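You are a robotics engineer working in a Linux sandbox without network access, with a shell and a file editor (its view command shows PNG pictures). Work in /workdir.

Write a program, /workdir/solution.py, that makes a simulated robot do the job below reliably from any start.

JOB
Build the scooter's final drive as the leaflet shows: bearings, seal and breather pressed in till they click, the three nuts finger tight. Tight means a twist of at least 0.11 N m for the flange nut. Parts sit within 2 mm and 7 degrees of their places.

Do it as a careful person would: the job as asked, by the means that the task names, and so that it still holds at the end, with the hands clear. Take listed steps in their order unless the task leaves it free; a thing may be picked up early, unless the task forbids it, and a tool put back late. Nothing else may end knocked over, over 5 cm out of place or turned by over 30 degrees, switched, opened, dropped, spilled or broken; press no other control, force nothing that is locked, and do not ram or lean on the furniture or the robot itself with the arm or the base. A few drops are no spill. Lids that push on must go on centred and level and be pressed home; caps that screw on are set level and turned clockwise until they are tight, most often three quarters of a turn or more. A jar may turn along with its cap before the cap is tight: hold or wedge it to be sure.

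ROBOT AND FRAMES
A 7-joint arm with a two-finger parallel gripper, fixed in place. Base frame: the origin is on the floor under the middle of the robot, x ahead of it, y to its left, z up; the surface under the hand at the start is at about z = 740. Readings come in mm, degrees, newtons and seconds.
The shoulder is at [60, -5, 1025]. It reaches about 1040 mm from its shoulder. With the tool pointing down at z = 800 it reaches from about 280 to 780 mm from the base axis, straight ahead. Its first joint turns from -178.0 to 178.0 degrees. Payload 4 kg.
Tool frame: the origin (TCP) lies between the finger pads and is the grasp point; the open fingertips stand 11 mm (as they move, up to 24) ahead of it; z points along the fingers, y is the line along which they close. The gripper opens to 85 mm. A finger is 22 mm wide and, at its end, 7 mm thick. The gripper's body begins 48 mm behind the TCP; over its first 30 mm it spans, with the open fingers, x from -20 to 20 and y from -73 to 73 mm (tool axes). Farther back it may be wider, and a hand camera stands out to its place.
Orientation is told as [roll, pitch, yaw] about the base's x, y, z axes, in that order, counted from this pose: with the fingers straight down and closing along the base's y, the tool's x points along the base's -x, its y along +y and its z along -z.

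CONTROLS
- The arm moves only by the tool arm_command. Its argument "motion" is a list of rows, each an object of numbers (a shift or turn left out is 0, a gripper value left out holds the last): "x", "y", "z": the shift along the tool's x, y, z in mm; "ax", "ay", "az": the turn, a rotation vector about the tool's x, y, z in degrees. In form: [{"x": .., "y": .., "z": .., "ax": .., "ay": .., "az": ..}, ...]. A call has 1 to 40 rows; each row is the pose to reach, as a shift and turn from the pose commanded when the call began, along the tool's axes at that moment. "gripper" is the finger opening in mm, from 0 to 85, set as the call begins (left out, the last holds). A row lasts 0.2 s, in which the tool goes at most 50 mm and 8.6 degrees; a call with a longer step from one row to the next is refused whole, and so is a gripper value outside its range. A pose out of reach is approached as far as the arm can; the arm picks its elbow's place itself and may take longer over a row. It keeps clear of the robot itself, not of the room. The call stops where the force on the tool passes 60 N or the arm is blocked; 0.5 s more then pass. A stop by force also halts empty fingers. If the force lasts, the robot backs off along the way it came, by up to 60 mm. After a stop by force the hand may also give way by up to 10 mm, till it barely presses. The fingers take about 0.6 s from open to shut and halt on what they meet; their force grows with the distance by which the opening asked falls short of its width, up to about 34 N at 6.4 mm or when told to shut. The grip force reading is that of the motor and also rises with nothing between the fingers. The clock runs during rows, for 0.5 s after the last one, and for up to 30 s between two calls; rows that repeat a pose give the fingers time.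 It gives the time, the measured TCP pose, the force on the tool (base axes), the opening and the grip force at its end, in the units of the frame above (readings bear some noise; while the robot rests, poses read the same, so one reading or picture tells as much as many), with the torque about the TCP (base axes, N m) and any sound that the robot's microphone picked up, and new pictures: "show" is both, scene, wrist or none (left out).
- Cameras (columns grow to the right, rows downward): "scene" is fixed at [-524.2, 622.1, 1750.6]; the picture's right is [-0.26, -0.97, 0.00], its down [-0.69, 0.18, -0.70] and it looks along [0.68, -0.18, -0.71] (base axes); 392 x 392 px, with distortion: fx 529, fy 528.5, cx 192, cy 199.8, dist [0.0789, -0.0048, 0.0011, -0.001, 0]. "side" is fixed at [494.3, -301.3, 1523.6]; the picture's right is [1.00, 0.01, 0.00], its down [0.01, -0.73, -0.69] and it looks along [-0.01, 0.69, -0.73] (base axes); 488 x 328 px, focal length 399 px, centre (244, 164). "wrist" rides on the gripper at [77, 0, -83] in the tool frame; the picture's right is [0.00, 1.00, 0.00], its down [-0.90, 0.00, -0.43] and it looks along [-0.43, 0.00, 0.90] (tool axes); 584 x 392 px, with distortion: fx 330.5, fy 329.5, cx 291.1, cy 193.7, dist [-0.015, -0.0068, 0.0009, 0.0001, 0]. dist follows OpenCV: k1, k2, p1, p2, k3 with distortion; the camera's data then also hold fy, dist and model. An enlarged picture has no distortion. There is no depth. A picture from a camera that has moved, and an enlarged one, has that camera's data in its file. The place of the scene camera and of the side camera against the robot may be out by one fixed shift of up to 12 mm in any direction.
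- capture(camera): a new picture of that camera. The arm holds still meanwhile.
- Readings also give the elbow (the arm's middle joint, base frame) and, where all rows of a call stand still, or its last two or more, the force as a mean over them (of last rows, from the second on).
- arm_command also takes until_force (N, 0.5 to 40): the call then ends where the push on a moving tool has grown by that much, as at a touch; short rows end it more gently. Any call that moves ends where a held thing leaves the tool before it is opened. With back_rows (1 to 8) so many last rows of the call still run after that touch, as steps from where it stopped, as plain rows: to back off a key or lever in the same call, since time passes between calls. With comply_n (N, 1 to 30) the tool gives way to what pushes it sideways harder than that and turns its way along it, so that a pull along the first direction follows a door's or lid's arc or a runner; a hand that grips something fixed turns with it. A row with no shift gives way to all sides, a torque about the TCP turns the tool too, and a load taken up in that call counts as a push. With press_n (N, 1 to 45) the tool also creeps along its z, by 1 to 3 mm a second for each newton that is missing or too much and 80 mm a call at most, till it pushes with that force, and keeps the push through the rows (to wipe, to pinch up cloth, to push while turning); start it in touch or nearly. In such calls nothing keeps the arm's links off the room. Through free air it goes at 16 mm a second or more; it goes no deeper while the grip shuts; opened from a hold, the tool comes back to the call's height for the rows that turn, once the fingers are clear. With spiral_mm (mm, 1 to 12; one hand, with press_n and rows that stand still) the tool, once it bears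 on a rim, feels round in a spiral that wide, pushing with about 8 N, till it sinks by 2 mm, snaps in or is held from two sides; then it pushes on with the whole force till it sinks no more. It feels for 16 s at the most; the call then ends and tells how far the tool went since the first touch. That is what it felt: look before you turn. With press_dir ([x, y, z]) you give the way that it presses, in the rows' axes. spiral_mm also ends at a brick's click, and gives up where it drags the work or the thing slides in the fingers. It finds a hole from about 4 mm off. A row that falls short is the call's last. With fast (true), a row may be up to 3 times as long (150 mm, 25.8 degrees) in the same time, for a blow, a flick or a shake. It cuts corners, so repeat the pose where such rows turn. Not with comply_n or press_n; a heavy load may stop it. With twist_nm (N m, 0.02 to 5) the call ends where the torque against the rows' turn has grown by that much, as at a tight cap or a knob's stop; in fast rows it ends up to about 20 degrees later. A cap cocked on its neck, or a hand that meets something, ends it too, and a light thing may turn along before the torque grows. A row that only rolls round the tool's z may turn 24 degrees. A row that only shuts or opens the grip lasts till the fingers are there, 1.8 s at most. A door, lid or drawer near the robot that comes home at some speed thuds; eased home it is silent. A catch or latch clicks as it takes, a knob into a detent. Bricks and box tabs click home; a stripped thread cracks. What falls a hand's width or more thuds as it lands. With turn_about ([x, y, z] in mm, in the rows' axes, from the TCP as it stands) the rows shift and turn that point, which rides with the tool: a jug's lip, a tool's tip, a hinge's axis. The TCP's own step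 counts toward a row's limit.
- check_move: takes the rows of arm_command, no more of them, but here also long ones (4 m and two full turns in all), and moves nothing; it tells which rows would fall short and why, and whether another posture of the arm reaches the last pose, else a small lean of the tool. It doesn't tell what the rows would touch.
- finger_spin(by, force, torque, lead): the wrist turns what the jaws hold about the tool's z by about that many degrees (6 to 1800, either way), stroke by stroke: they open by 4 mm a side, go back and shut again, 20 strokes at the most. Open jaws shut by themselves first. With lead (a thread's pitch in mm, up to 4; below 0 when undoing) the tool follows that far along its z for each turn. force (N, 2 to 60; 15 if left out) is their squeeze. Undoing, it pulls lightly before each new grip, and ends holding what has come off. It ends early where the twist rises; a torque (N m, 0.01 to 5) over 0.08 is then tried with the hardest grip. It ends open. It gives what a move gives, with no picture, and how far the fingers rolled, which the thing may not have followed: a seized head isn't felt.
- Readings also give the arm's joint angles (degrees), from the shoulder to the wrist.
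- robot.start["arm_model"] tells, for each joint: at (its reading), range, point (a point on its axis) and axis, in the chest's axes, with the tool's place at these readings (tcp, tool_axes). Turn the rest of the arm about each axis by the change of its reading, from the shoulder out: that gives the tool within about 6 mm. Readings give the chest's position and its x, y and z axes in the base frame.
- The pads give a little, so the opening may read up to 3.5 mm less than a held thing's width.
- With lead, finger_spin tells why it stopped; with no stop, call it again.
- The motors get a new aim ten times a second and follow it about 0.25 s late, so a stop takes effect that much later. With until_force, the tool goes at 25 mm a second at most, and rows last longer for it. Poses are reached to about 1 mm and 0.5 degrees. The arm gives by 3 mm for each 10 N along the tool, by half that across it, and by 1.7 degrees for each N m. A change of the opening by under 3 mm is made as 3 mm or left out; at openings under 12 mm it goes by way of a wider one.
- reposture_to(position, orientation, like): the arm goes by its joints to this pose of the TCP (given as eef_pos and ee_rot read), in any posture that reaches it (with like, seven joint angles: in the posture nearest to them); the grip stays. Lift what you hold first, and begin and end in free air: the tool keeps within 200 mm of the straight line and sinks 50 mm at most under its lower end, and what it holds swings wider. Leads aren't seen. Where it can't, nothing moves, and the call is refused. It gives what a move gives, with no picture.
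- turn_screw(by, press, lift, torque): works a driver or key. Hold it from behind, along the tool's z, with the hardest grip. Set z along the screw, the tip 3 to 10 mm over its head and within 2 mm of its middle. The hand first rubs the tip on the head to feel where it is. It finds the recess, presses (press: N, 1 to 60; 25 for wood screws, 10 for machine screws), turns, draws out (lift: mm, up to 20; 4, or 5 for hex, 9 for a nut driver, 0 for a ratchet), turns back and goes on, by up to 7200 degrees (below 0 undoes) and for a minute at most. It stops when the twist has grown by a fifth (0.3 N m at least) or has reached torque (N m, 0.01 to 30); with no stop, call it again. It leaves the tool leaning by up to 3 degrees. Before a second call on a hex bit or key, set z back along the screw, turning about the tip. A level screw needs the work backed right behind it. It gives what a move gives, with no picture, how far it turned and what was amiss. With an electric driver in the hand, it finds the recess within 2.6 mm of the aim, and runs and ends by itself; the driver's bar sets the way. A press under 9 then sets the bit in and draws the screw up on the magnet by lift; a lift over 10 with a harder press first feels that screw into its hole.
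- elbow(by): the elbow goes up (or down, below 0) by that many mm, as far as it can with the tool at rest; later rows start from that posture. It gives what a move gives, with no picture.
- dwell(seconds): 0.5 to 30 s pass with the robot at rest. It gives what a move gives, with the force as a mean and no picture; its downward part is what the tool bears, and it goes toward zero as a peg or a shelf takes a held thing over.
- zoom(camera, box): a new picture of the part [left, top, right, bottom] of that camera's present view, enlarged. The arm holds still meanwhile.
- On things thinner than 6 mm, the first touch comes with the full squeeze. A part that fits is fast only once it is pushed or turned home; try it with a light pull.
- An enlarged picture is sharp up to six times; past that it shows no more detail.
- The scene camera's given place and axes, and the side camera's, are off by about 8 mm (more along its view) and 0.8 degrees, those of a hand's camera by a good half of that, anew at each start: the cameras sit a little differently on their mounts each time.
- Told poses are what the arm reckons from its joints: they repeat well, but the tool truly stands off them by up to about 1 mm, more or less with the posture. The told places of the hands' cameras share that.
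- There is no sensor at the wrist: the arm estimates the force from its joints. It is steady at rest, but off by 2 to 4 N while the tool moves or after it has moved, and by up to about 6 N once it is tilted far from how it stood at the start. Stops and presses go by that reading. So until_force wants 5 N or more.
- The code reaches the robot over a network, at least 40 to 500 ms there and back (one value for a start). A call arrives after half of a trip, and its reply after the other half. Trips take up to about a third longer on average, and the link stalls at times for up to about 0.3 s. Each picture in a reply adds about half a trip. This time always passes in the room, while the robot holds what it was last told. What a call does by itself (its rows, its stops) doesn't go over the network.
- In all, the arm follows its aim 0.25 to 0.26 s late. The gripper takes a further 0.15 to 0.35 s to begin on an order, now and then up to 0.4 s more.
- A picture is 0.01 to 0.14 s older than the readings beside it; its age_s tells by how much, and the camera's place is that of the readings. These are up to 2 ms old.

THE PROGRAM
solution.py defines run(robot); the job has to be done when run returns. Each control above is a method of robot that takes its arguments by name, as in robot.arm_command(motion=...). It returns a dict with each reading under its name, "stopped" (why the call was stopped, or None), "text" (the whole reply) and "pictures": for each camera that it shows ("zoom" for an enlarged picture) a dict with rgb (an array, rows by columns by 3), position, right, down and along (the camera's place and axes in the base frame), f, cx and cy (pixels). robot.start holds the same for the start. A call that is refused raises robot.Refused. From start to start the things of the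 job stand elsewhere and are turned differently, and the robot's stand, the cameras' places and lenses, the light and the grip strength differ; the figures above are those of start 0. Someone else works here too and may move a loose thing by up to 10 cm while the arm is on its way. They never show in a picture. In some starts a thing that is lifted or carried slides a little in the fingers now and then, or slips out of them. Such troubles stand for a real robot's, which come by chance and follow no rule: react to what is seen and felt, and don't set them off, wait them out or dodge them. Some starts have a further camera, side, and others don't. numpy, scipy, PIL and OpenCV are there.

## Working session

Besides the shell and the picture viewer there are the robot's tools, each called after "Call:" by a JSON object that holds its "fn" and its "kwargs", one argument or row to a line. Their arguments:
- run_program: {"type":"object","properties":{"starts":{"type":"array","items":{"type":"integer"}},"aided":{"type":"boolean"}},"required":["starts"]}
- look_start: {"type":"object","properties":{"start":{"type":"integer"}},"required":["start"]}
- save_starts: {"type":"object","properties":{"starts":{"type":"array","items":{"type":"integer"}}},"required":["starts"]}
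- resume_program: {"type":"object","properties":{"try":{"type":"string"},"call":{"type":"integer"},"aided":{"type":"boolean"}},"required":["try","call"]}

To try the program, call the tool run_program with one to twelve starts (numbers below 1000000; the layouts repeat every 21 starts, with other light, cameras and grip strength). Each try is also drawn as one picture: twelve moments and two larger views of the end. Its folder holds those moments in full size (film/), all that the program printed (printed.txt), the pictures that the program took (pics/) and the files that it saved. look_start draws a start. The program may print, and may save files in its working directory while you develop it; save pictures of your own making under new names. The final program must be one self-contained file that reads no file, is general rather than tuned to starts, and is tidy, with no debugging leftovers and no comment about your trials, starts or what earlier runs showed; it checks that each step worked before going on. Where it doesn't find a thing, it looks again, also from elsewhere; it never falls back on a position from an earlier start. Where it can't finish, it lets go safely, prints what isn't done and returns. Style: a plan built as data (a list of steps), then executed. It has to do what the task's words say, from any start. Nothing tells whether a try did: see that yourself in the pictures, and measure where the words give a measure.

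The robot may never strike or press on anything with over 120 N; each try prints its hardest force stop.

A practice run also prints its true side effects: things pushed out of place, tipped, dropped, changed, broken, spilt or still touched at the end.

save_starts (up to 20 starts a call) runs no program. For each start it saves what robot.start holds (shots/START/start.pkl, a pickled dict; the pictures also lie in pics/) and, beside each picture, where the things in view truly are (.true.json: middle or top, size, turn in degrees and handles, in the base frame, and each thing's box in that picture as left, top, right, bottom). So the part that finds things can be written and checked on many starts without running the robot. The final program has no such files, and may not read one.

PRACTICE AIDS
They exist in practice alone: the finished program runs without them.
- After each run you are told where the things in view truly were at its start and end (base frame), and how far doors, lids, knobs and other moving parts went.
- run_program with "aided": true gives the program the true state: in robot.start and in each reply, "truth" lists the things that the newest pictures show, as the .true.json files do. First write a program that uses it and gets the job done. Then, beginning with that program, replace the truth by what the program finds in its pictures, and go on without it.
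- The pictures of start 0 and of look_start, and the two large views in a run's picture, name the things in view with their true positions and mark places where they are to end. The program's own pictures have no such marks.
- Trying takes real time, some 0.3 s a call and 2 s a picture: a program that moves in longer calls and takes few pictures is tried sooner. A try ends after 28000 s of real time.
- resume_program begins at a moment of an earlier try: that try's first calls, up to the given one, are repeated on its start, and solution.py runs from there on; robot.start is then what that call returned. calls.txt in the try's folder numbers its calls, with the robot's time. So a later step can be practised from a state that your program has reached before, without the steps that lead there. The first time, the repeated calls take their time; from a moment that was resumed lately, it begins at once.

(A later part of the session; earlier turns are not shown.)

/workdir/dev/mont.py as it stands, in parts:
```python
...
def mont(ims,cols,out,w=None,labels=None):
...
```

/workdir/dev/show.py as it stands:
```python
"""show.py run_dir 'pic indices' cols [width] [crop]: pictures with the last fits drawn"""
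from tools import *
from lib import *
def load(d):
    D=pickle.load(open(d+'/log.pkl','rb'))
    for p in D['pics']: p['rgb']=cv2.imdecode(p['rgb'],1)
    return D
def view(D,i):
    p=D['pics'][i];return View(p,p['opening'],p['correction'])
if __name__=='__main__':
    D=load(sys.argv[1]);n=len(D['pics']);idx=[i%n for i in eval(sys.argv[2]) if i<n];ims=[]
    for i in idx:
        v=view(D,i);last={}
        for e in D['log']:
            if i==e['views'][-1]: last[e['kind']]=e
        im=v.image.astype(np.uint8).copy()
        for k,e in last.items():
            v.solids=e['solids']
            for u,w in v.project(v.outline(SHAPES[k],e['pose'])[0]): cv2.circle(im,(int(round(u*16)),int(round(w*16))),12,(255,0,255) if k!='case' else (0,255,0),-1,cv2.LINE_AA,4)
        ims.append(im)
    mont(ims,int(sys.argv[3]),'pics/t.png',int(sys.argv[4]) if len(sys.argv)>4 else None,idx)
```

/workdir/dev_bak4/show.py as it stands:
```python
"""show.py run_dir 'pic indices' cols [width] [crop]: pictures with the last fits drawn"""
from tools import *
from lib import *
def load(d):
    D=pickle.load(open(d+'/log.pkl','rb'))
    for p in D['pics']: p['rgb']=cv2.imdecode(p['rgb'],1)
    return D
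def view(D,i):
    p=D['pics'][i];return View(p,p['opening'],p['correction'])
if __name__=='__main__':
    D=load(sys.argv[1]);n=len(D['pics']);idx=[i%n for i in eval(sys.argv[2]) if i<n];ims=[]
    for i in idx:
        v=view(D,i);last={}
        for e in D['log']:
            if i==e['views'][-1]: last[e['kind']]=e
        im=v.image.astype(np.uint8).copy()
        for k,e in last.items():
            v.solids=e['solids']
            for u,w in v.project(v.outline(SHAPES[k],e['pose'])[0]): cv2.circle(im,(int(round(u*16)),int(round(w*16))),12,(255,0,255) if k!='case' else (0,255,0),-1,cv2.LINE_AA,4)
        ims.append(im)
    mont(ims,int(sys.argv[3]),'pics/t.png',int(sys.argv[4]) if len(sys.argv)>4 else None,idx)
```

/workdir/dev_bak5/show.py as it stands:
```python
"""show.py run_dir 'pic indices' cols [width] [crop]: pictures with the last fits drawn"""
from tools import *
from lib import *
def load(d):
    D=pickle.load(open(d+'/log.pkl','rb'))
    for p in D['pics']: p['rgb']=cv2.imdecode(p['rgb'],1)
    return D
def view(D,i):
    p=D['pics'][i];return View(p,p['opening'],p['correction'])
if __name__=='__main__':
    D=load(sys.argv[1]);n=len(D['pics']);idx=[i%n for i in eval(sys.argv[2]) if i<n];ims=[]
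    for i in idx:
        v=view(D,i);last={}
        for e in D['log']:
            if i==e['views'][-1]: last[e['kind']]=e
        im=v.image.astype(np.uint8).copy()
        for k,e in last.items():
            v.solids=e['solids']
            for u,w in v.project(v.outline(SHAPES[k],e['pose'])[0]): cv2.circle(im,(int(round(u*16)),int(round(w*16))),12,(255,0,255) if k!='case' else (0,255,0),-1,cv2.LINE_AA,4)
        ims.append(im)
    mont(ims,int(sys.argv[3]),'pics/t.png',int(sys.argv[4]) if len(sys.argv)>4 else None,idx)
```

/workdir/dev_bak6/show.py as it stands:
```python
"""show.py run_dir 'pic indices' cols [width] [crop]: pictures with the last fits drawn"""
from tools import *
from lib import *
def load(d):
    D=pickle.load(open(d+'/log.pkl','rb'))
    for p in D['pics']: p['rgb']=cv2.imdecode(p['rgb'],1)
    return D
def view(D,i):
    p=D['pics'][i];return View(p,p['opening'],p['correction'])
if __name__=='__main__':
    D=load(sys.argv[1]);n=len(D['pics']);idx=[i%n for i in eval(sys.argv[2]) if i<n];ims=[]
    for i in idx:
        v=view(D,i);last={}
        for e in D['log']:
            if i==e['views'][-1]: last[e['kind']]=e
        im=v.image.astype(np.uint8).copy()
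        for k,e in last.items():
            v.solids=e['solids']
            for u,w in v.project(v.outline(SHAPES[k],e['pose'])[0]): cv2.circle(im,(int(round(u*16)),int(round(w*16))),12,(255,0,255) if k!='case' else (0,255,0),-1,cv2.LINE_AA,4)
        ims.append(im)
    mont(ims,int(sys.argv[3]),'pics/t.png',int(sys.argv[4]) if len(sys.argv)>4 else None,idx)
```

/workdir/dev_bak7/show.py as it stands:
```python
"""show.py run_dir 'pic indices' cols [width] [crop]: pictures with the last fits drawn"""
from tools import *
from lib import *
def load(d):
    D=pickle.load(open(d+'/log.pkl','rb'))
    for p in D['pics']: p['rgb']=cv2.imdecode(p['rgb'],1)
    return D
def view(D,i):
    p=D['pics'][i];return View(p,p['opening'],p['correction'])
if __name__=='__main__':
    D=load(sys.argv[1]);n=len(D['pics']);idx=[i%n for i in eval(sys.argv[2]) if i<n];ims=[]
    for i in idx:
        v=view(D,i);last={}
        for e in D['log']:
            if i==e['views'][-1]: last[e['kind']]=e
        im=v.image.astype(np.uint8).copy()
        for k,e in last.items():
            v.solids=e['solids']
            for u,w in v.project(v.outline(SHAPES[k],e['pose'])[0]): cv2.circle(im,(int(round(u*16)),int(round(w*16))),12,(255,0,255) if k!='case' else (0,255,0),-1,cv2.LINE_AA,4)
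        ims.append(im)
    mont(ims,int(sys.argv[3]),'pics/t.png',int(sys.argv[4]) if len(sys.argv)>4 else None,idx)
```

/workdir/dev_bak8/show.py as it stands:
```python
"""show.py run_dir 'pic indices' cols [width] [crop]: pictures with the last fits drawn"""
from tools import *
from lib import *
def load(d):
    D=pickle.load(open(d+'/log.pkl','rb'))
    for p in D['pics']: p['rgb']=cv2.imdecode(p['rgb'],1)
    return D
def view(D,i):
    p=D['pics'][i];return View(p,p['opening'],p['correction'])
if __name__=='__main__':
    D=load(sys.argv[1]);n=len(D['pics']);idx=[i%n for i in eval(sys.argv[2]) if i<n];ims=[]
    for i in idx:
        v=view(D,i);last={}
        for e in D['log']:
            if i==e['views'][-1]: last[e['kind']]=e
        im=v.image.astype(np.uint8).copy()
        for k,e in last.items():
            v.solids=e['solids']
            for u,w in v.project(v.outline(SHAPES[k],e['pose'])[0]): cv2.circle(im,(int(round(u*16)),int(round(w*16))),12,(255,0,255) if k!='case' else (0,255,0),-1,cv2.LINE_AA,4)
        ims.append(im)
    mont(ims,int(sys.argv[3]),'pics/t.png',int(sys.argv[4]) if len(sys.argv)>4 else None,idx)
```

Call:
{"fn": "run_program", "kwargs": {
  "starts": [80,65,66,67,68,69,70,71,72,73]
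}}

```text
start 80: the program ran to its end; ended at 1370 s after 570 calls; force stops 0; side effects: none; picture: runs/030_start80/film.png
truly, at the start (base frame, mm): gear case on its stand middle [592.0, 26.0, 783.0], turned -80.0 degrees; dark countershaft middle [540.0, -165.0, 770.0], turned -90.0 degrees; long output shaft middle [540.0, -235.0, 785.0], turned -90.0 degrees; golden input shaft middle [552.0, -320.0, 769.0], turned -43.0 degrees; large final gear middle [438.0, -178.0, 754.0], turned -90.0 degrees; smaller counter gear middle [407.0, -284.0, 752.0], turned 163.0 degrees; bronze collar middle [663.0, -327.0, 744.0], turned 53.0 degrees; countershaft washer middle [540.0, -375.0, 752.0], turned -90.0 degrees; case dowel middle [472.0, -375.0, 755.0], turned -90.0 degrees; case dowel middle [412.0, -375.0, 755.0], turned -90.0 degrees; green case gasket middle [416.0, 313.0, 752.0], turned -91.0 degrees; gear case cover middle [563.0, 310.0, 774.0], turned -91.0 degrees; ball bearing middle [629.0, -144.0, 749.0], turned 32.0 degrees; ball bearing middle [608.0, -235.0, 749.0], turned -90.0 degrees; ball bearing middle [608.0, -305.0, 749.0], turned -90.0 degrees; flange nut middle [604.0, 445.0, 750.0], turned -91.0 degrees
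truly, at the end (base frame, mm): gear case on its stand middle [592.0, 26.0, 783.0], turned -80.0 degrees; dark countershaft middle [592.0, 28.0, 783.0], turned -64.0 degrees; long output shaft middle [599.0, -15.0, 798.0], turned -64.0 degrees; golden input shaft middle [584.0, 68.0, 783.0], turned -50.0 degrees; large final gear middle [600.0, -15.0, 781.0], turned -68.0 degrees; smaller counter gear middle [592.0, 28.0, 790.0], turned 171.0 degrees; case dowel middle [624.0, 57.0, 768.0], turned 151.0 degrees; green case gasket middle [592.0, 26.0, 769.0], turned -79.0 degrees; gear case cover middle [592.0, 26.0, 799.0], turned -80.0 degrees; ball bearing middle [591.0, 28.0, 763.0], turned 4.0 degrees; ball bearing middle [584.0, 68.0, 763.0], turned -116.0 degrees; ball bearing middle [599.0, -15.0, 763.0], turned -71.0 degrees; flange nut middle [578.0, 99.0, 817.0], turned -150.0 degrees; flange nut middle [644.0, -29.0, 817.0], turned 156.0 degrees; flange nut middle [563.0, -44.0, 817.0], turned 166.0 degrees; oil seal middle [600.0, -15.0, 816.0], turned -156.0 degrees
1 the part slipped out of the fingers
1 the part slipped out of the fingers
8 the part slipped out of the fingers

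start 65: the program ran to its end; ended at 1041 s after 479 calls; force stops 0; side effects: none; picture: runs/030_start65/film.png
truly, at the start (base frame, mm): gear case on its stand middle [390.0, 436.0, 783.0], turned 120.0 degrees; dark countershaft middle [486.0, 253.0, 770.0], turned -50.0 degrees; long output shaft middle [531.0, 199.0, 785.0], turned -50.0 degrees; golden input shaft middle [575.0, 145.0, 770.0], turned -50.0 degrees; large final gear middle [416.0, 178.0, 754.0], turned -50.0 degrees; smaller counter gear middle [485.0, 120.0, 752.0], turned -1.0 degrees; bronze collar middle [581.0, 375.0, 744.0], turned -21.0 degrees; countershaft washer middle [620.0, 91.0, 752.0], turned -50.0 degrees; case dowel middle [567.0, 48.0, 755.0], turned -50.0 degrees; case dowel middle [521.0, 10.0, 755.0], turned -50.0 degrees; green case gasket middle [94.0, 509.0, 752.0], turned -43.0 degrees; gear case cover middle [194.0, 617.0, 774.0], turned -43.0 degrees; ball bearing middle [538.0, 296.0, 749.0], turned -50.0 degrees; ball bearing middle [591.0, 226.0, 749.0], turned 125.0 degrees; ball bearing middle [628.0, 189.0, 749.0], turned -50.0 degrees; flange nut middle [120.0, 737.0, 750.0], turned -43.0 degrees
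truly, at the end (base frame, mm): gear case on its stand middle [390.0, 436.0, 783.0], turned 120.0 degrees; dark countershaft middle [391.0, 435.0, 783.0], turned -16.0 degrees; long output shaft middle [368.0, 473.0, 798.0], turned -19.0 degrees; golden input shaft middle [411.0, 400.0, 783.0], turned 14.0 degrees; large final gear middle [368.0, 473.0, 781.0], turned -26.0 degrees; smaller counter gear middle [390.0, 434.0, 790.0], turned 70.0 degrees; case dowel middle [422.0, 466.0, 768.0], turned -6.0 degrees; green case gasket middle [390.0, 437.0, 769.0], turned 120.0 degrees; gear case cover middle [389.0, 438.0, 799.0], turned 120.0 degrees; ball bearing middle [411.0, 400.0, 763.0], turned 6.0 degrees; ball bearing middle [391.0, 434.0, 763.0], turned -118.0 degrees; ball bearing middle [368.0, 472.0, 763.0], turned -24.0 degrees; flange nut middle [427.0, 372.0, 817.0], turned -124.0 degrees; flange nut middle [322.0, 471.0, 817.0], turned -124.0 degrees; flange nut middle [393.0, 512.0, 817.0], turned -130.0 degrees; oil seal middle [368.0, 473.0, 816.0], turned -44.0 degrees

start 66: the program ran to its end; ended at 1391 s after 588 calls; force stops 0; side effects: none; picture: runs/030_start66/film.png
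truly, at the start (base frame, mm): gear case on its stand middle [379.0, 485.0, 783.0], turned -52.0 degrees; dark countershaft middle [482.0, 322.0, 770.0], turned -42.0 degrees; long output shaft middle [534.0, 275.0, 785.0], turned -42.0 degrees; golden input shaft middle [585.0, 199.0, 769.0], turned 171.0 degrees; large final gear middle [423.0, 238.0, 754.0], turned -42.0 degrees; smaller counter gear middle [508.0, 119.0, 752.0], turned -52.0 degrees; bronze collar middle [577.0, 443.0, 744.0], turned -101.0 degrees; countershaft washer middle [637.0, 181.0, 752.0], turned -42.0 degrees; case dowel middle [592.0, 131.0, 755.0], turned -42.0 degrees; case dowel middle [551.0, 86.0, 755.0], turned -42.0 degrees; green case gasket middle [96.0, 575.0, 752.0], turned -45.0 degrees; gear case cover middle [196.0, 662.0, 774.0], turned -51.0 degrees; ball bearing middle [518.0, 383.0, 749.0], turned -82.0 degrees; ball bearing middle [580.0, 325.0, 749.0], turned -42.0 degrees; ball bearing middle [631.0, 278.0, 749.0], turned -42.0 degrees; flange nut middle [131.0, 803.0, 750.0], turned -45.0 degrees
truly, at the end (base frame, mm): gear case on its stand middle [379.0, 484.0, 783.0], turned -52.0 degrees; dark countershaft middle [378.0, 486.0, 783.0], turned -22.0 degrees; long output shaft middle [405.0, 451.0, 798.0], turned -20.0 degrees; golden input shaft middle [353.0, 518.0, 783.0], turned -141.0 degrees; large final gear middle [405.0, 452.0, 781.0], turned -12.0 degrees; smaller counter gear middle [378.0, 486.0, 790.0], turned 19.0 degrees; bronze collar middle [405.0, 452.0, 795.0], turned -48.0 degrees; case dowel middle [394.0, 526.0, 768.0], turned -153.0 degrees; green case gasket middle [380.0, 484.0, 769.0], turned -52.0 degrees; gear case cover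 middle [379.0, 483.0, 799.0], turned -52.0 degrees; ball bearing middle [353.0, 517.0, 763.0], turned -2.0 degrees; ball bearing middle [378.0, 486.0, 763.0], turned 64.0 degrees; ball bearing middle [405.0, 452.0, 763.0], turned -20.0 degrees; flange nut middle [333.0, 543.0, 817.0], turned -116.0 degrees; flange nut middle [451.0, 460.0, 817.0], turned -120.0 degrees; flange nut middle [387.0, 409.0, 817.0], turned -120.0 degrees
2 the part slipped out of the fingers
2 the part slipped out of the fingers
2 the bearing is no longer where it was
7 the part slipped out of the fingers

start 67: the program ran to its end; ended at 1052 s after 476 calls; force stops 0; side effects: none; picture: runs/030_start67/film.png
truly, at the start (base frame, mm): gear case on its stand middle [498.0, 339.0, 783.0], turned -45.0 degrees; dark countershaft middle [605.0, 159.0, 770.0], turned -45.0 degrees; long output shaft middle [654.0, 110.0, 785.0], turned -45.0 degrees; golden input shaft middle [780.0, 95.0, 769.0], turned 9.0 degrees; large final gear middle [542.0, 78.0, 754.0], turned -45.0 degrees; smaller counter gear middle [590.0, -10.0, 752.0], turned 69.0 degrees; bronze collar middle [811.0, 142.0, 744.0], turned 66.0 degrees; countershaft washer middle [753.0, 11.0, 752.0], turned -45.0 degrees; case dowel middle [705.0, -37.0, 755.0], turned -45.0 degrees; case dowel middle [663.0, -80.0, 755.0], turned -45.0 degrees; green case gasket middle [169.0, 420.0, 752.0], turned -45.0 degrees; gear case cover middle [273.0, 524.0, 774.0], turned -45.0 degrees; ball bearing middle [809.0, 240.0, 745.0], turned -91.0 degrees; ball bearing middle [663.0, 22.0, 749.0], turned 129.0 degrees; ball bearing middle [723.0, 151.0, 749.0], turned 116.0 degrees; flange nut middle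 [204.0, 647.0, 750.0], turned -45.0 degrees
truly, at the end (base frame, mm): gear case on its stand middle [498.0, 339.0, 783.0], turned -45.0 degrees; dark countershaft middle [497.0, 340.0, 783.0], turned -16.0 degrees; long output shaft middle [528.0, 309.0, 798.0], turned -30.0 degrees; golden input shaft middle [469.0, 369.0, 783.0], turned 0.0 degrees; large final gear middle [528.0, 308.0, 781.0], turned -28.0 degrees; smaller counter gear middle [497.0, 341.0, 790.0], turned 57.0 degrees; bronze collar middle [528.0, 309.0, 795.0], turned 81.0 degrees; countershaft washer middle [497.0, 341.0, 799.0], turned -47.0 degrees; case dowel middle [508.0, 381.0, 768.0], turned -151.0 degrees; green case gasket middle [500.0, 337.0, 769.0], turned -45.0 degrees; gear case cover middle [499.0, 338.0, 799.0], turned -45.0 degrees; ball bearing middle [528.0, 309.0, 763.0], turned -55.0 degrees; ball bearing middle [469.0, 368.0, 763.0], turned 108.0 degrees; ball bearing middle [497.0, 340.0, 763.0], turned 91.0 degrees; flange nut middle [446.0, 391.0, 817.0], turned -163.0 degrees; flange nut middle [573.0, 322.0, 817.0], turned -176.0 degrees

start 68: the program ran to its end; ended at 1096 s after 478 calls; force stops 0; side effects: none; picture: runs/030_start68/film.png
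truly, at the start (base frame, mm): gear case on its stand middle [525.0, 287.0, 783.0], turned 42.0 degrees; dark countershaft middle [605.0, 159.0, 770.0], turned -45.0 degrees; long output shaft middle [654.0, 110.0, 785.0], turned -45.0 degrees; golden input shaft middle [704.0, 60.0, 770.0], turned -45.0 degrees; large final gear middle [542.0, 78.0, 754.0], turned -45.0 degrees; smaller counter gear middle [663.0, 0.0, 752.0], turned 47.0 degrees; bronze collar middle [827.0, 124.0, 744.0], turned 39.0 degrees; countershaft washer middle [753.0, 11.0, 752.0], turned -45.0 degrees; case dowel middle [705.0, -37.0, 755.0], turned -45.0 degrees; case dowel middle [663.0, -80.0, 755.0], turned -45.0 degrees; green case gasket middle [198.0, 423.0, 752.0], turned -38.0 degrees; gear case cover middle [308.0, 528.0, 774.0], turned 147.0 degrees; ball bearing middle [793.0, 224.0, 745.0], turned -49.0 degrees; ball bearing middle [677.0, 170.0, 749.0], turned -126.0 degrees; ball bearing middle [752.0, 108.0, 749.0], turned -45.0 degrees; flange nut middle [204.0, 653.0, 750.0], turned -38.0 degrees
truly, at the end (base frame, mm): gear case on its stand middle [525.0, 287.0, 783.0], turned 42.0 degrees; dark countershaft middle [524.0, 285.0, 783.0], turned -33.0 degrees; long output shaft middle [556.0, 315.0, 798.0], turned -32.0 degrees; golden input shaft middle [494.0, 259.0, 783.0], turned -18.0 degrees; large final gear middle [557.0, 315.0, 781.0], turned -92.0 degrees; smaller counter gear middle [524.0, 286.0, 790.0], turned 87.0 degrees; green case gasket middle [526.0, 287.0, 769.0], turned 42.0 degrees; gear case cover middle [526.0, 288.0, 799.0], turned 42.0 degrees; ball bearing middle [556.0, 315.0, 763.0], turned -118.0 degrees; ball bearing middle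 [494.0, 259.0, 763.0], turned -116.0 degrees; ball bearing middle [524.0, 286.0, 763.0], turned -34.0 degrees; flange nut middle [470.0, 237.0, 817.0], turned -100.0 degrees; flange nut middle [545.0, 360.0, 817.0], turned -74.0 degrees; flange nut middle [600.0, 299.0, 817.0], turned -162.0 degrees; oil seal middle [557.0, 315.0, 816.0], turned -87.0 degrees; red breather cap middle [499.0, 263.0, 820.0], turned -116.0 degrees

start 69: the program ran to its end; ended at 1102 s after 503 calls; force stops 0; side effects: none; picture: runs/030_start69/film.png
truly, at the start (base frame, mm): gear case on its stand middle [432.0, 393.0, 783.0], turned -43.0 degrees; dark countershaft middle [534.0, 230.0, 770.0], turned -45.0 degrees; long output shaft middle [583.0, 180.0, 785.0], turned -45.0 degrees; golden input shaft middle [554.0, -21.0, 769.0], turned -133.0 degrees; large final gear middle [471.0, 148.0, 754.0], turned -45.0 degrees; smaller counter gear middle [557.0, 68.0, 752.0], turned -59.0 degrees; bronze collar middle [607.0, 270.0, 748.0], turned -159.0 degrees; countershaft washer middle [682.0, 81.0, 752.0], turned -45.0 degrees; case dowel middle [634.0, 33.0, 755.0], turned -45.0 degrees; case dowel middle [592.0, -9.0, 755.0], turned -45.0 degrees; green case gasket middle [112.0, 469.0, 752.0], turned -48.0 degrees; gear case cover middle [222.0, 567.0, 774.0], turned -48.0 degrees; ball bearing middle [742.0, 236.0, 745.0], turned -32.0 degrees; ball bearing middle [631.0, 228.0, 749.0], turned -45.0 degrees; ball bearing middle [698.0, 182.0, 749.0], turned -157.0 degrees; flange nut middle [160.0, 694.0, 750.0], turned -48.0 degrees
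truly, at the end (base frame, mm): gear case on its stand middle [432.0, 393.0, 783.0], turned -43.0 degrees; dark countershaft middle [431.0, 394.0, 783.0], turned -27.0 degrees; long output shaft middle [463.0, 364.0, 798.0], turned -12.0 degrees; golden input shaft middle [402.0, 422.0, 783.0], turned -43.0 degrees; large final gear middle [463.0, 364.0, 781.0], turned -9.0 degrees; smaller counter gear middle [431.0, 394.0, 790.0], turned -62.0 degrees; case dowel middle [440.0, 436.0, 768.0], turned -148.0 degrees; green case gasket middle [433.0, 392.0, 769.0], turned -43.0 degrees; gear case cover middle [433.0, 392.0, 799.0], turned -43.0 degrees; ball bearing middle [463.0, 364.0, 763.0], turned -4.0 degrees; ball bearing middle [402.0, 422.0, 763.0], turned 101.0 degrees; ball bearing middle [431.0, 394.0, 763.0], turned 171.0 degrees; flange nut middle [378.0, 443.0, 817.0], turned -111.0 degrees; flange nut middle [507.0, 379.0, 817.0], turned -50.0 degrees; flange nut middle [451.0, 319.0, 817.0], turned -153.0 degrees; oil seal middle [463.0, 364.0, 816.0], turned -123.0 degrees
2 the bearing is no longer where it was
2 the fingers missed the bearing

start 70: the program ran to its end; ended at 1228 s after 508 calls; force stops 0; side effects: none; picture: runs/030_start70/film.png
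truly, at the start (base frame, mm): gear case on its stand middle [623.0, -35.0, 783.0], turned 104.0 degrees; dark countershaft middle [590.0, -215.0, 770.0], turned -90.0 degrees; long output shaft middle [590.0, -285.0, 785.0], turned -90.0 degrees; golden input shaft middle [590.0, -355.0, 770.0], turned -90.0 degrees; large final gear middle [488.0, -228.0, 754.0], turned -90.0 degrees; smaller counter gear middle [488.0, -332.0, 752.0], turned -90.0 degrees; bronze collar middle [728.0, -199.0, 744.0], turned -73.0 degrees; countershaft washer middle [590.0, -425.0, 752.0], turned -90.0 degrees; case dowel middle [522.0, -425.0, 755.0], turned -90.0 degrees; case dowel middle [462.0, -425.0, 755.0], turned -90.0 degrees; green case gasket middle [462.0, 275.0, 752.0], turned -90.0 degrees; gear case cover middle [609.0, 275.0, 774.0], turned -90.0 degrees; ball bearing middle [724.0, -368.0, 745.0], turned -70.0 degrees; ball bearing middle [658.0, -285.0, 749.0], turned -90.0 degrees; ball bearing middle [643.0, -377.0, 749.0], turned -47.0 degrees; flange nut middle [647.0, 410.0, 750.0], turned -90.0 degrees
truly, at the end (base frame, mm): gear case on its stand middle [623.0, -35.0, 783.0], turned 104.0 degrees; dark countershaft middle [624.0, -37.0, 783.0], turned -76.0 degrees; long output shaft middle [613.0, 5.0, 798.0], turned -60.0 degrees; golden input shaft middle [634.0, -76.0, 783.0], turned -91.0 degrees; large final gear middle [612.0, 5.0, 781.0], turned -58.0 degrees; smaller counter gear middle [624.0, -37.0, 790.0], turned -75.0 degrees; case dowel middle [662.0, -15.0, 768.0], turned -16.0 degrees; green case gasket middle [623.0, -34.0, 769.0], turned 104.0 degrees; gear case cover middle [623.0, -35.0, 799.0], turned 104.0 degrees; ball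 bearing middle [613.0, 5.0, 763.0], turned -68.0 degrees; ball bearing middle [634.0, -76.0, 763.0], turned -108.0 degrees; flange nut middle [641.0, -107.0, 817.0], turned 172.0 degrees; flange nut middle [568.0, 17.0, 817.0], turned 159.0 degrees; flange nut middle [647.0, 37.0, 817.0], turned -134.0 degrees; oil seal middle [612.0, 5.0, 816.0], turned -166.0 degrees; red breather cap middle [632.0, -71.0, 819.0], turned -166.0 degrees
5 the large gear is no longer where it was
16 the nut doesn't come tight on the cover

start 71: the program ran to its end; ended at 1116 s after 507 calls; force stops 0; side effects: none; picture: runs/030_start71/film.png
truly, at the start (base frame, mm): gear case on its stand middle [455.0, 353.0, 783.0], turned -121.0 degrees; dark countershaft middle [569.0, 194.0, 770.0], turned -45.0 degrees; long output shaft middle [619.0, 145.0, 785.0], turned -45.0 degrees; golden input shaft middle [701.0, 93.0, 769.0], turned 24.0 degrees; large final gear middle [506.0, 113.0, 754.0], turned -45.0 degrees; smaller counter gear middle [596.0, 29.0, 752.0], turned 141.0 degrees; bronze collar middle [769.0, 229.0, 744.0], turned -84.0 degrees; countershaft washer middle [718.0, 46.0, 752.0], turned -45.0 degrees; case dowel middle [670.0, -2.0, 755.0], turned -45.0 degrees; case dowel middle [627.0, -45.0, 755.0], turned -45.0 degrees; green case gasket middle [149.0, 431.0, 752.0], turned -44.0 degrees; gear case cover middle [251.0, 537.0, 774.0], turned -44.0 degrees; ball bearing middle [826.0, 163.0, 745.0], turned 110.0 degrees; ball bearing middle [709.0, 170.0, 749.0], turned 74.0 degrees; ball bearing middle [583.0, -56.0, 749.0], turned 119.0 degrees; flange nut middle [180.0, 659.0, 750.0], turned -44.0 degrees
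truly, at the end (base frame, mm): gear case on its stand middle [455.0, 353.0, 783.0], turned -121.0 degrees; dark countershaft middle [456.0, 355.0, 783.0], turned -16.0 degrees; long output shaft middle [434.0, 317.0, 798.0], turned -15.0 degrees; golden input shaft middle [477.0, 389.0, 783.0], turned 59.0 degrees; large final gear middle [434.0, 317.0, 781.0], turned -65.0 degrees; smaller counter gear middle [457.0, 354.0, 790.0], turned -166.0 degrees; bronze collar middle [434.0, 316.0, 795.0], turned -54.0 degrees; case dowel middle [500.0, 355.0, 768.0], turned 134.0 degrees; green case gasket middle [455.0, 352.0, 769.0], turned -121.0 degrees; gear case cover middle [455.0, 353.0, 799.0], turned -121.0 degrees; ball bearing middle [434.0, 317.0, 763.0], turned 93.0 degrees; ball bearing middle [456.0, 354.0, 763.0], turned 98.0 degrees; ball bearing middle [477.0, 389.0, 763.0], turned 158.0 degrees; flange nut middle [493.0, 416.0, 817.0], turned -143.0 degrees; flange nut middle [458.0, 277.0, 817.0], turned -141.0 degrees; flange nut middle [387.0, 319.0, 817.0], turned -147.0 degrees
12 the gasket catches on a stud

start 72: the program ran to its end; ended at 1135 s after 491 calls; force stops 0; side effects: none; picture: runs/030_start72/film.png
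truly, at the start (base frame, mm): gear case on its stand middle [526.0, 435.0, 783.0], turned -38.0 degrees; dark countershaft middle [655.0, 259.0, 770.0], turned -49.0 degrees; long output shaft middle [701.0, 206.0, 785.0], turned -49.0 degrees; golden input shaft middle [711.0, 142.0, 769.0], turned -151.0 degrees; large final gear middle [587.0, 182.0, 754.0], turned -49.0 degrees; smaller counter gear middle [655.0, 104.0, 752.0], turned -49.0 degrees; bronze collar middle [876.0, 306.0, 744.0], turned 77.0 degrees; countershaft washer middle [793.0, 100.0, 752.0], turned -49.0 degrees; case dowel middle [741.0, 55.0, 755.0], turned -49.0 degrees; case dowel middle [696.0, 16.0, 755.0], turned -49.0 degrees; green case gasket middle [243.0, 519.0, 752.0], turned -37.0 degrees; gear case cover middle [332.0, 636.0, 774.0], turned -37.0 degrees; ball bearing middle [707.0, 303.0, 749.0], turned -49.0 degrees; ball bearing middle [775.0, 256.0, 749.0], turned -148.0 degrees; ball bearing middle [558.0, 117.0, 749.0], turned -138.0 degrees; flange nut middle [247.0, 749.0, 750.0], turned -37.0 degrees
truly, at the end (base frame, mm): gear case on its stand middle [526.0, 435.0, 783.0], turned -38.0 degrees; dark countershaft middle [525.0, 436.0, 783.0], turned -38.0 degrees; long output shaft middle [559.0, 408.0, 798.0], turned -27.0 degrees; golden input shaft middle [493.0, 461.0, 783.0], turned -158.0 degrees; large final gear middle [559.0, 408.0, 781.0], turned -33.0 degrees; smaller counter gear middle [525.0, 436.0, 790.0], turned 32.0 degrees; bronze collar middle [559.0, 409.0, 795.0], turned 115.0 degrees; countershaft washer middle [524.0, 436.0, 799.0], turned -57.0 degrees; case dowel middle [507.0, 395.0, 768.0], turned 2.0 degrees; green case gasket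 middle [526.0, 434.0, 769.0], turned -38.0 degrees; gear case cover middle [527.0, 434.0, 799.0], turned -38.0 degrees; ball bearing middle [524.0, 436.0, 763.0], turned 26.0 degrees; ball bearing middle [559.0, 409.0, 763.0], turned -113.0 degrees; ball bearing middle [493.0, 461.0, 763.0], turned -168.0 degrees; flange nut middle [468.0, 481.0, 817.0], turned -49.0 degrees; flange nut middle [602.0, 427.0, 817.0], turned -102.0 degrees
1 the bearing is no longer where it was

start 73: the program ran to its end; ended at 1024 s after 474 calls; force stops 0; side effects: none; picture: runs/030_start73/film.png
truly, at the start (base frame, mm): gear case on its stand middle [389.0, 407.0, 783.0], turned -38.0 degrees; dark countershaft middle [499.0, 265.0, 770.0], turned -45.0 degrees; long output shaft middle [548.0, 216.0, 785.0], turned -45.0 degrees; golden input shaft middle [416.0, 101.0, 769.0], turned -100.0 degrees; large final gear middle [436.0, 184.0, 754.0], turned -45.0 degrees; smaller counter gear middle [503.0, 78.0, 752.0], turned -101.0 degrees; bronze collar middle [738.0, 278.0, 744.0], turned 61.0 degrees; countershaft washer middle [647.0, 117.0, 752.0], turned -45.0 degrees; case dowel middle [599.0, 69.0, 755.0], turned -45.0 degrees; case dowel middle [556.0, 26.0, 755.0], turned -45.0 degrees; green case gasket middle [75.0, 503.0, 752.0], turned -44.0 degrees; gear case cover middle [177.0, 608.0, 774.0], turned -44.0 degrees; ball bearing middle [699.0, 333.0, 745.0], turned -50.0 degrees; ball bearing middle [568.0, 162.0, 749.0], turned 119.0 degrees; ball bearing middle [646.0, 214.0, 749.0], turned -45.0 degrees; flange nut middle [106.0, 730.0, 750.0], turned -44.0 degrees
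truly, at the end (base frame, mm): gear case on its stand middle [389.0, 407.0, 783.0], turned -38.0 degrees; dark countershaft middle [387.0, 408.0, 783.0], turned -23.0 degrees; long output shaft middle [422.0, 382.0, 798.0], turned -23.0 degrees; golden input shaft middle [355.0, 433.0, 783.0], turned -23.0 degrees; large final gear middle [422.0, 381.0, 781.0], turned -39.0 degrees; smaller counter gear middle [387.0, 408.0, 790.0], turned -12.0 degrees; bronze collar middle [421.0, 382.0, 795.0], turned 82.0 degrees; countershaft washer middle [387.0, 408.0, 799.0], turned -50.0 degrees; case dowel middle [392.0, 451.0, 768.0], turned -143.0 degrees; green case gasket middle [389.0, 406.0, 769.0], turned -38.0 degrees; gear case cover middle [389.0, 407.0, 799.0], turned -38.0 degrees; ball bearing middle [422.0, 381.0, 763.0], turned -35.0 degrees; ball bearing middle [355.0, 433.0, 763.0], turned -121.0 degrees; ball bearing middle [387.0, 408.0, 763.0], turned -71.0 degrees; flange nut middle [330.0, 453.0, 817.0], turned -106.0 degrees; flange nut middle [464.0, 400.0, 817.0], turned -100.0 degrees
```

```bash
cd /workdir; ls runs/030_start70 runs/030_start70/film | head -40; sed -n '/=== step 16/,/=== step 17/p' runs/030_start70/trace.txt | grep -v "^   fit" | grep -v "zoom pic" | sed -E 's/^([0-9]+) [0-9]+s /\1 /' | cut -c1-330 | tail -42
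```

```text
runs/030_start70:
calls.txt
film
film.png
log.pkl
pics
printed.txt
solution.py
trace.txt

runs/030_start70/film:
00_0s.png
01_50s.png
02_107s.png
03_154s.png
04_217s.png
05_303s.png
06_377s.png
07_519s.png
08_737s.png
09_985s.png
10_1100s.png
11_1228s.png
425 arm 14 {'gripper': 23.0} t 893.3 [646.3, 37.3, 847.4] [0.2, -0.1, -31.0] F [0.8, -0.4, 0.8] w 22.8 0.1 e 1234  
426 arm 14 {'gripper': 11.0} t 898.9 [646.5, 36.7, 845.9] [0.2, -0.1, 28.4] F [1.9, -4.4, 1.2] w 14.0 8.1 e 1212  
427 arm 14 {'gripper': 23.0} t 904.5 [646.1, 36.7, 845.9] [0.3, -0.1, -31.1] F [1.3, -0.3, -0.1] w 22.8 0.1 e 1230  
428 arm 14 {'gripper': 11.0} t 910.1 [645.8, 36.2, 844.5] [0.1, -0.1, 28.3] F [0.1, -3.8, 1.5] w 14.0 8.2 e 1231  
429 arm 14 {'gripper': 23.0} t 916.9 [645.4, 37.7, 844.3] [0.2, 0.1, -31.1] F [1.4, -0.5, 1.3] w 22.8 0.0 e 1233  
430 arm 14 {'gripper': 11.0} t 922.2 [645.8, 36.3, 843.5] [0.2, -0.3, 28.5] F [1.9, -3.8, 1.5] w 14.0 7.7 e 1211  
431 arm 14 {'gripper': 23.0} t 927.8 [646.6, 37.4, 843.9] [0.2, -0.1, -31.1] F [0.8, -1.3, 1.7] w 23.5 0.1 e 1227  
432 arm 14 {'gripper': 11.0} t 933.4 [646.0, 36.4, 842.4] [0.0, -0.3, 28.2] F [1.6, -3.6, 0.3] w 14.0 8.3 e 1229  
433 arm 14 {'gripper': 23.0} t 939.2 [646.2, 37.5, 842.8] [0.3, 0.2, -31.2] F [0.4, -1.4, 1.0] w 22.8 0.0 e 1232  
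434 arm 12 {'gripper': 11.0} t 944.0 [646.6, 36.6, 842.2] [-0.1, 0.0, 75.3] F [1.2, -2.4, 0.1] w 14.0 8.7 e 1231  
435 arm 3 {'gripper': 23.0} t 945.6 [646.5, 37.5, 842.4] [-0.1, 0.0, 75.6] F [0.3, -0.5, 0.0] w 23.5 0.1 e 1231  
436 arm 2 {} t 946.6 [646.1, 37.0, 864.0] [-0.1, 0.0, 75.6] F [1.4, -0.5, 0.2] w 23.5 0.1 e 1241  
# gauge (np.float64(0.9), False) 
438 arm 20 {'gripper': 23.0} t 951.7 [646.4, 37.9, 864.6] [0.1, -0.1, -124.7] F [0.8, -0.4, -0.2] w 23.5 0.0 e 1300  
439 arm 11 {'gripper': 23.0} t 954.5 [646.0, 38.1, 863.9] [0.2, 0.0, -44.7] F [1.2, -0.2, 1.0] w 23.5 0.1 e 1312  
440 arm 3 {'until_force': 7} t 956.2 [645.9, 38.5, 841.7] [0.2, 0.0, -44.8] F [1.3, -0.4, 0.8] w 23.5 0.1 e 1305  
441 fin 0 {'by': 200, 'force': 15, 'torque': 0.2, 'lead': 1.25} t 966.0 [647.4, 35.7, 841.1] [-0.1, -0.2, 115.0] F [1.7, -0.3, 0.3] w 22.5 0.0 e 1288 -0.27 fingers rolled: 200.0|strokes: 2
442 fin 0 {'by': 200, 'force': 15, 'torque': 0.2, 'lead': 1.25} t 985.1 [646.6, 37.2, 840.6] [-0.3, -0.5, 95.0] F [0.5, -0.2, 0.8] w 22.5 0.1 e 1292 -0.24 fingers rolled: 200.0|strokes: 3
443 fin 0 {'by': 200, 'force': 15, 'torque': 0.2, 'lead': 1.25} t 999.2 [646.9, 37.2, 840.2] [0.0, -0.4, 19.5] F [0.8, -1.2, 0.4] w 22.5 0.0 e 1269 -0.2 fingers rolled: 67.0|strokes: 3|stopped: the twist at the wrist rose to the torque asked for
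444 fin 0 {'by': 200, 'force': 15, 'torque': 0.2, 'lead': 1.25} t 1020.6 [646.6, 37.2, 840.7] [0.2, -0.3, -0.1] F [1.7, -0.5, 0.8] w 22.8 0.0 e 1274 -0.24 fingers rolled: 200.0|strokes: 2
445 fin 0 {'by': 200, 'force': 15, 'torque': 0.2, 'lead': 1.25} t 1043.2 [645.6, 36.6, 841.5] [-0.3, 0.2, -165.8] F [0.6, 0.5, 0.5] w 24.8 0.0 e 1305 -0.15 fingers rolled: 41.0|strokes: 2|stopped: the twist at the wrist rose to the torque asked for
446 fin 0 {'by': 200, 'force': 15, 'torque': 0.2, 'lead': 1.25} t 1053.6 [645.9, 35.9, 841.4] [0.3, -0.2, -5.4] F [0.8, -1.6, 0.5] w 22.8 0.2 e 1271 -0.18 fingers rolled: 200.0|strokes: 2
447 fin 0 {'by': 200, 'force': 15, 'torque': 0.2, 'lead': 1.25} t 1078.8 [646.2, 37.1, 841.1] [-0.5, -0.2, 134.9] F [0.9, -0.3, 0.4] w 24.5 0.0 e 1304 -0.13 fingers rolled: 74.0|strokes: 2|stopped: the twist at the wrist rose to the torque asked for
448 fin 0 {'by': 200, 'force': 15, 'torque': 0.2, 'lead': 1.25} t 1099.9 [646.7, 37.1, 841.4] [-0.1, -0.4, 73.0] F [0.8, -0.7, 1.1] w 22.8 0.1 e 1295 -0.22 fingers rolled: 57.0|strokes: 4|stopped: the twist at the wrist rose to the torque asked for
449 fin 0 {'by': 200, 'force': 15, 'torque': 0.2, 'lead': 1.25} t 1121.0 [646.7, 37.1, 842.1] [-0.1, -0.5, 54.1] F [0.5, -0.8, 1.0] w 22.8 0.0 e 1291 -0.3 fingers rolled: 200.0|strokes: 2
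450 fin 0 {'by': 200, 'force': 15, 'torque': 0.2, 'lead': 1.25} t 1135.0 [646.4, 36.3, 842.3] [-0.1, -0.5, 71.0] F [0.6, -1.0, 0.0] w 24.8 0.0 e 1296 -0.17 fingers rolled: 32.0|strokes: 2|stopped: the twist at the wrist rose to the torque asked for
451 arm 2 {} t 1136.0 [646.3, 36.6, 864.3] [-0.2, -0.5, 71.0] F [0.6, -1.0, -0.2] w 24.8 0.0 e 1305  
452 arm 3 {} t 1137.4 [646.4, 36.3, 864.4] [-0.4, -0.4, 103.6] F [1.1, -0.2, 0.1] w 24.8 0.0 e 1315  
453 elb 0 {'by': 300} t 1138.3 [646.1, 36.4, 863.9] [-0.4, -0.4, 103.4] F [1.1, -0.2, 0.2] w 24.8 0.2 e 1315  out of reach, approached as far as the arm can: row 1
# gauge (np.float64(-0.8), False) 
# TROUBLE the nut doesn't come tight on the cover
455 arm 2 {} t 1139.8 [646.5, 36.6, 878.9] [-0.4, -0.4, 103.4] F [1.1, -0.7, -0.1] w 24.8 0.0 e 1319  
# gauge (np.float64(-0.9), False) 
457 arm 20 {'gripper': 23.0} t 1144.8 [645.8, 37.7, 866.7] [0.1, -0.1, -98.4] F [1.2, -0.8, 1.3] w 24.8 0.0 e 1288  
458 arm 8 {'gripper': 23.0} t 1147.0 [645.9, 38.4, 862.1] [0.2, -0.2, -43.0] F [1.2, -0.1, 0.9] w 24.8 0.1 e 1264  
459 arm 3 {'until_force': 7} t 1148.7 [645.9, 38.2, 840.2] [0.2, -0.2, -43.1] F [0.4, 0.5, 1.0] w 24.8 0.0 e 1256  
460 fin 0 {'by': 200, 'force': 15, 'torque': 0.2, 'lead': 1.25} t 1160.0 [645.8, 37.6, 840.3] [0.2, 0.0, -45.6] F [1.0, 0.0, -0.1] w 22.5 0.1 e 1257 -0.2 fingers rolled: 2.0|strokes: 2|stopped: the twist at the wrist rose to the torque asked for
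461 arm 2 {} t 1161.0 [645.4, 37.5, 861.8] [0.2, 0.0, -45.6] F [1.2, -0.6, 0.6] w 22.5 0.1 e 1267  
462 arm 3 {} t 1162.2 [645.9, 37.3, 862.3] [0.0, 0.1, -81.3] F [1.4, -0.1, 0.6] w 22.5 0.2 e 1304  
463 elb 0 {'by': 300} t 1163.5 [645.8, 37.6, 862.1] [0.0, 0.1, -81.0] F [1.3, -0.2, 0.8] w 22.5 0.1 e 1310  out of reach, approached as far as the arm can: row 1
# gauge (np.float64(0.0), False) 
=== step 17 seal from call 464
```

```bash
cd /workdir; cat > dev/endv.py <<'EOF'
"""end views: the last close-up of each try, and a summary of gauges and nut stops"""
from show import *
import re
run=sys.argv[1];ims=[];names=[]
for d in sorted(glob.glob(f'runs/{run}_start*')):
    fs=sorted(f for f in glob.glob(d+'/pics/*.png'))
    im=cv2.imread(fs[-1])[...,::-1];ims.append(np.ascontiguousarray(im));names.append(d.split('start')[1])
mont(ims,5,'pics/t.png',380,names)
EOF
ls runs/030_start70/pics | tail -3; ls runs/030_start70/pics | wc -l; python3 dev/endv.py 030
for d in runs/030_start*; do echo -n "$d: "; awk '/^=== step/{if(g!="")printf "%s ", g; g=""} /^# gauge/{g=$3 $4} END{print g}' $d/trace.txt | sed -e 's/(np.float64(//g' -e 's/),True)/c/g' -e 's/),False)//g'; grep -c "fingers rolled: [0-9]\.0|.*twist" $d/trace.txt; done | paste - -
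```

```text
553_zoom.png
559_zoom.json
559_zoom.png
310
runs/030_start65: -0.0c -0.3c -0.0c -0.1 -0.1 0.5 -0.3 0.0 0.2 -0.7 -0.9 -0.4 0.5 -0.2 0.7 -0.2 -0.5 -0.0c -0.8c	3
runs/030_start66: -0.1c -0.1c -0.1c -0.1 0.2 0.5 -0.8 0.2 0.2 -0.3 -0.3 -0.4 0.1 -0.2 -1.2 -0.7 -0.5 0.4c -0.5c	3
runs/030_start67: -0.2c -0.2c -0.3c -0.2 0.0 0.6 -0.4 0.4 -0.0 -0.0 -0.6 -0.9 0.5 -0.5 -1.0 -0.6 -0.9 0.1c -0.4c	3
runs/030_start68: 0.3c -0.1c 0.2c -0.1 -0.1 0.6 -1.6 0.3 0.1 0.2 -0.2 -0.7 0.0 -0.1 -0.3 -0.3 -0.5 0.2c 0.1c	3
runs/030_start69: 0.0c -0.2c -0.0c 0.1 0.1 0.4 -0.3 0.3 0.3 -0.3 -0.5 -0.6 0.2 -0.4 -0.6 -0.6 -0.3 0.3c -0.3c	3
runs/030_start70: -0.3c -0.3c -0.1c 0.1 0.6 0.6 -0.4 0.3 0.2 -0.5 -0.4 -0.9 -0.1 -0.3 -0.7 -0.8 0.0 0.8c -0.6c	3
runs/030_start71: -0.1c -0.3c -0.3c -0.1 0.3 0.6 -1.2 0.1 0.1 -0.0 -0.0 -0.2 -0.2 -0.5 -0.8 -0.7 -0.9 0.3c -0.4c	3
runs/030_start72: -0.2c -0.2c 0.2c -0.1 0.6 0.5 1.6 0.4 0.3 0.4 -0.2 -0.8 0.4 -0.2 -0.8 -1.0 -0.5 0.1c -0.3c	3
runs/030_start73: -0.3c -0.0c -0.2c -0.0 0.0 0.7 -1.2 0.7 0.3 -0.4 -0.6 -0.9 -0.1 -0.1 -0.7 -0.9 -1.2 -0.2c -0.4c	3
runs/030_start80: -0.2c -0.3c -0.1c -0.1 0.7 0.4 -1.5 0.5 0.3 -0.2 0.0 0.0 -0.2 -0.3 -0.9 -1.1 -1.2 0.3c -0.4c	3
```

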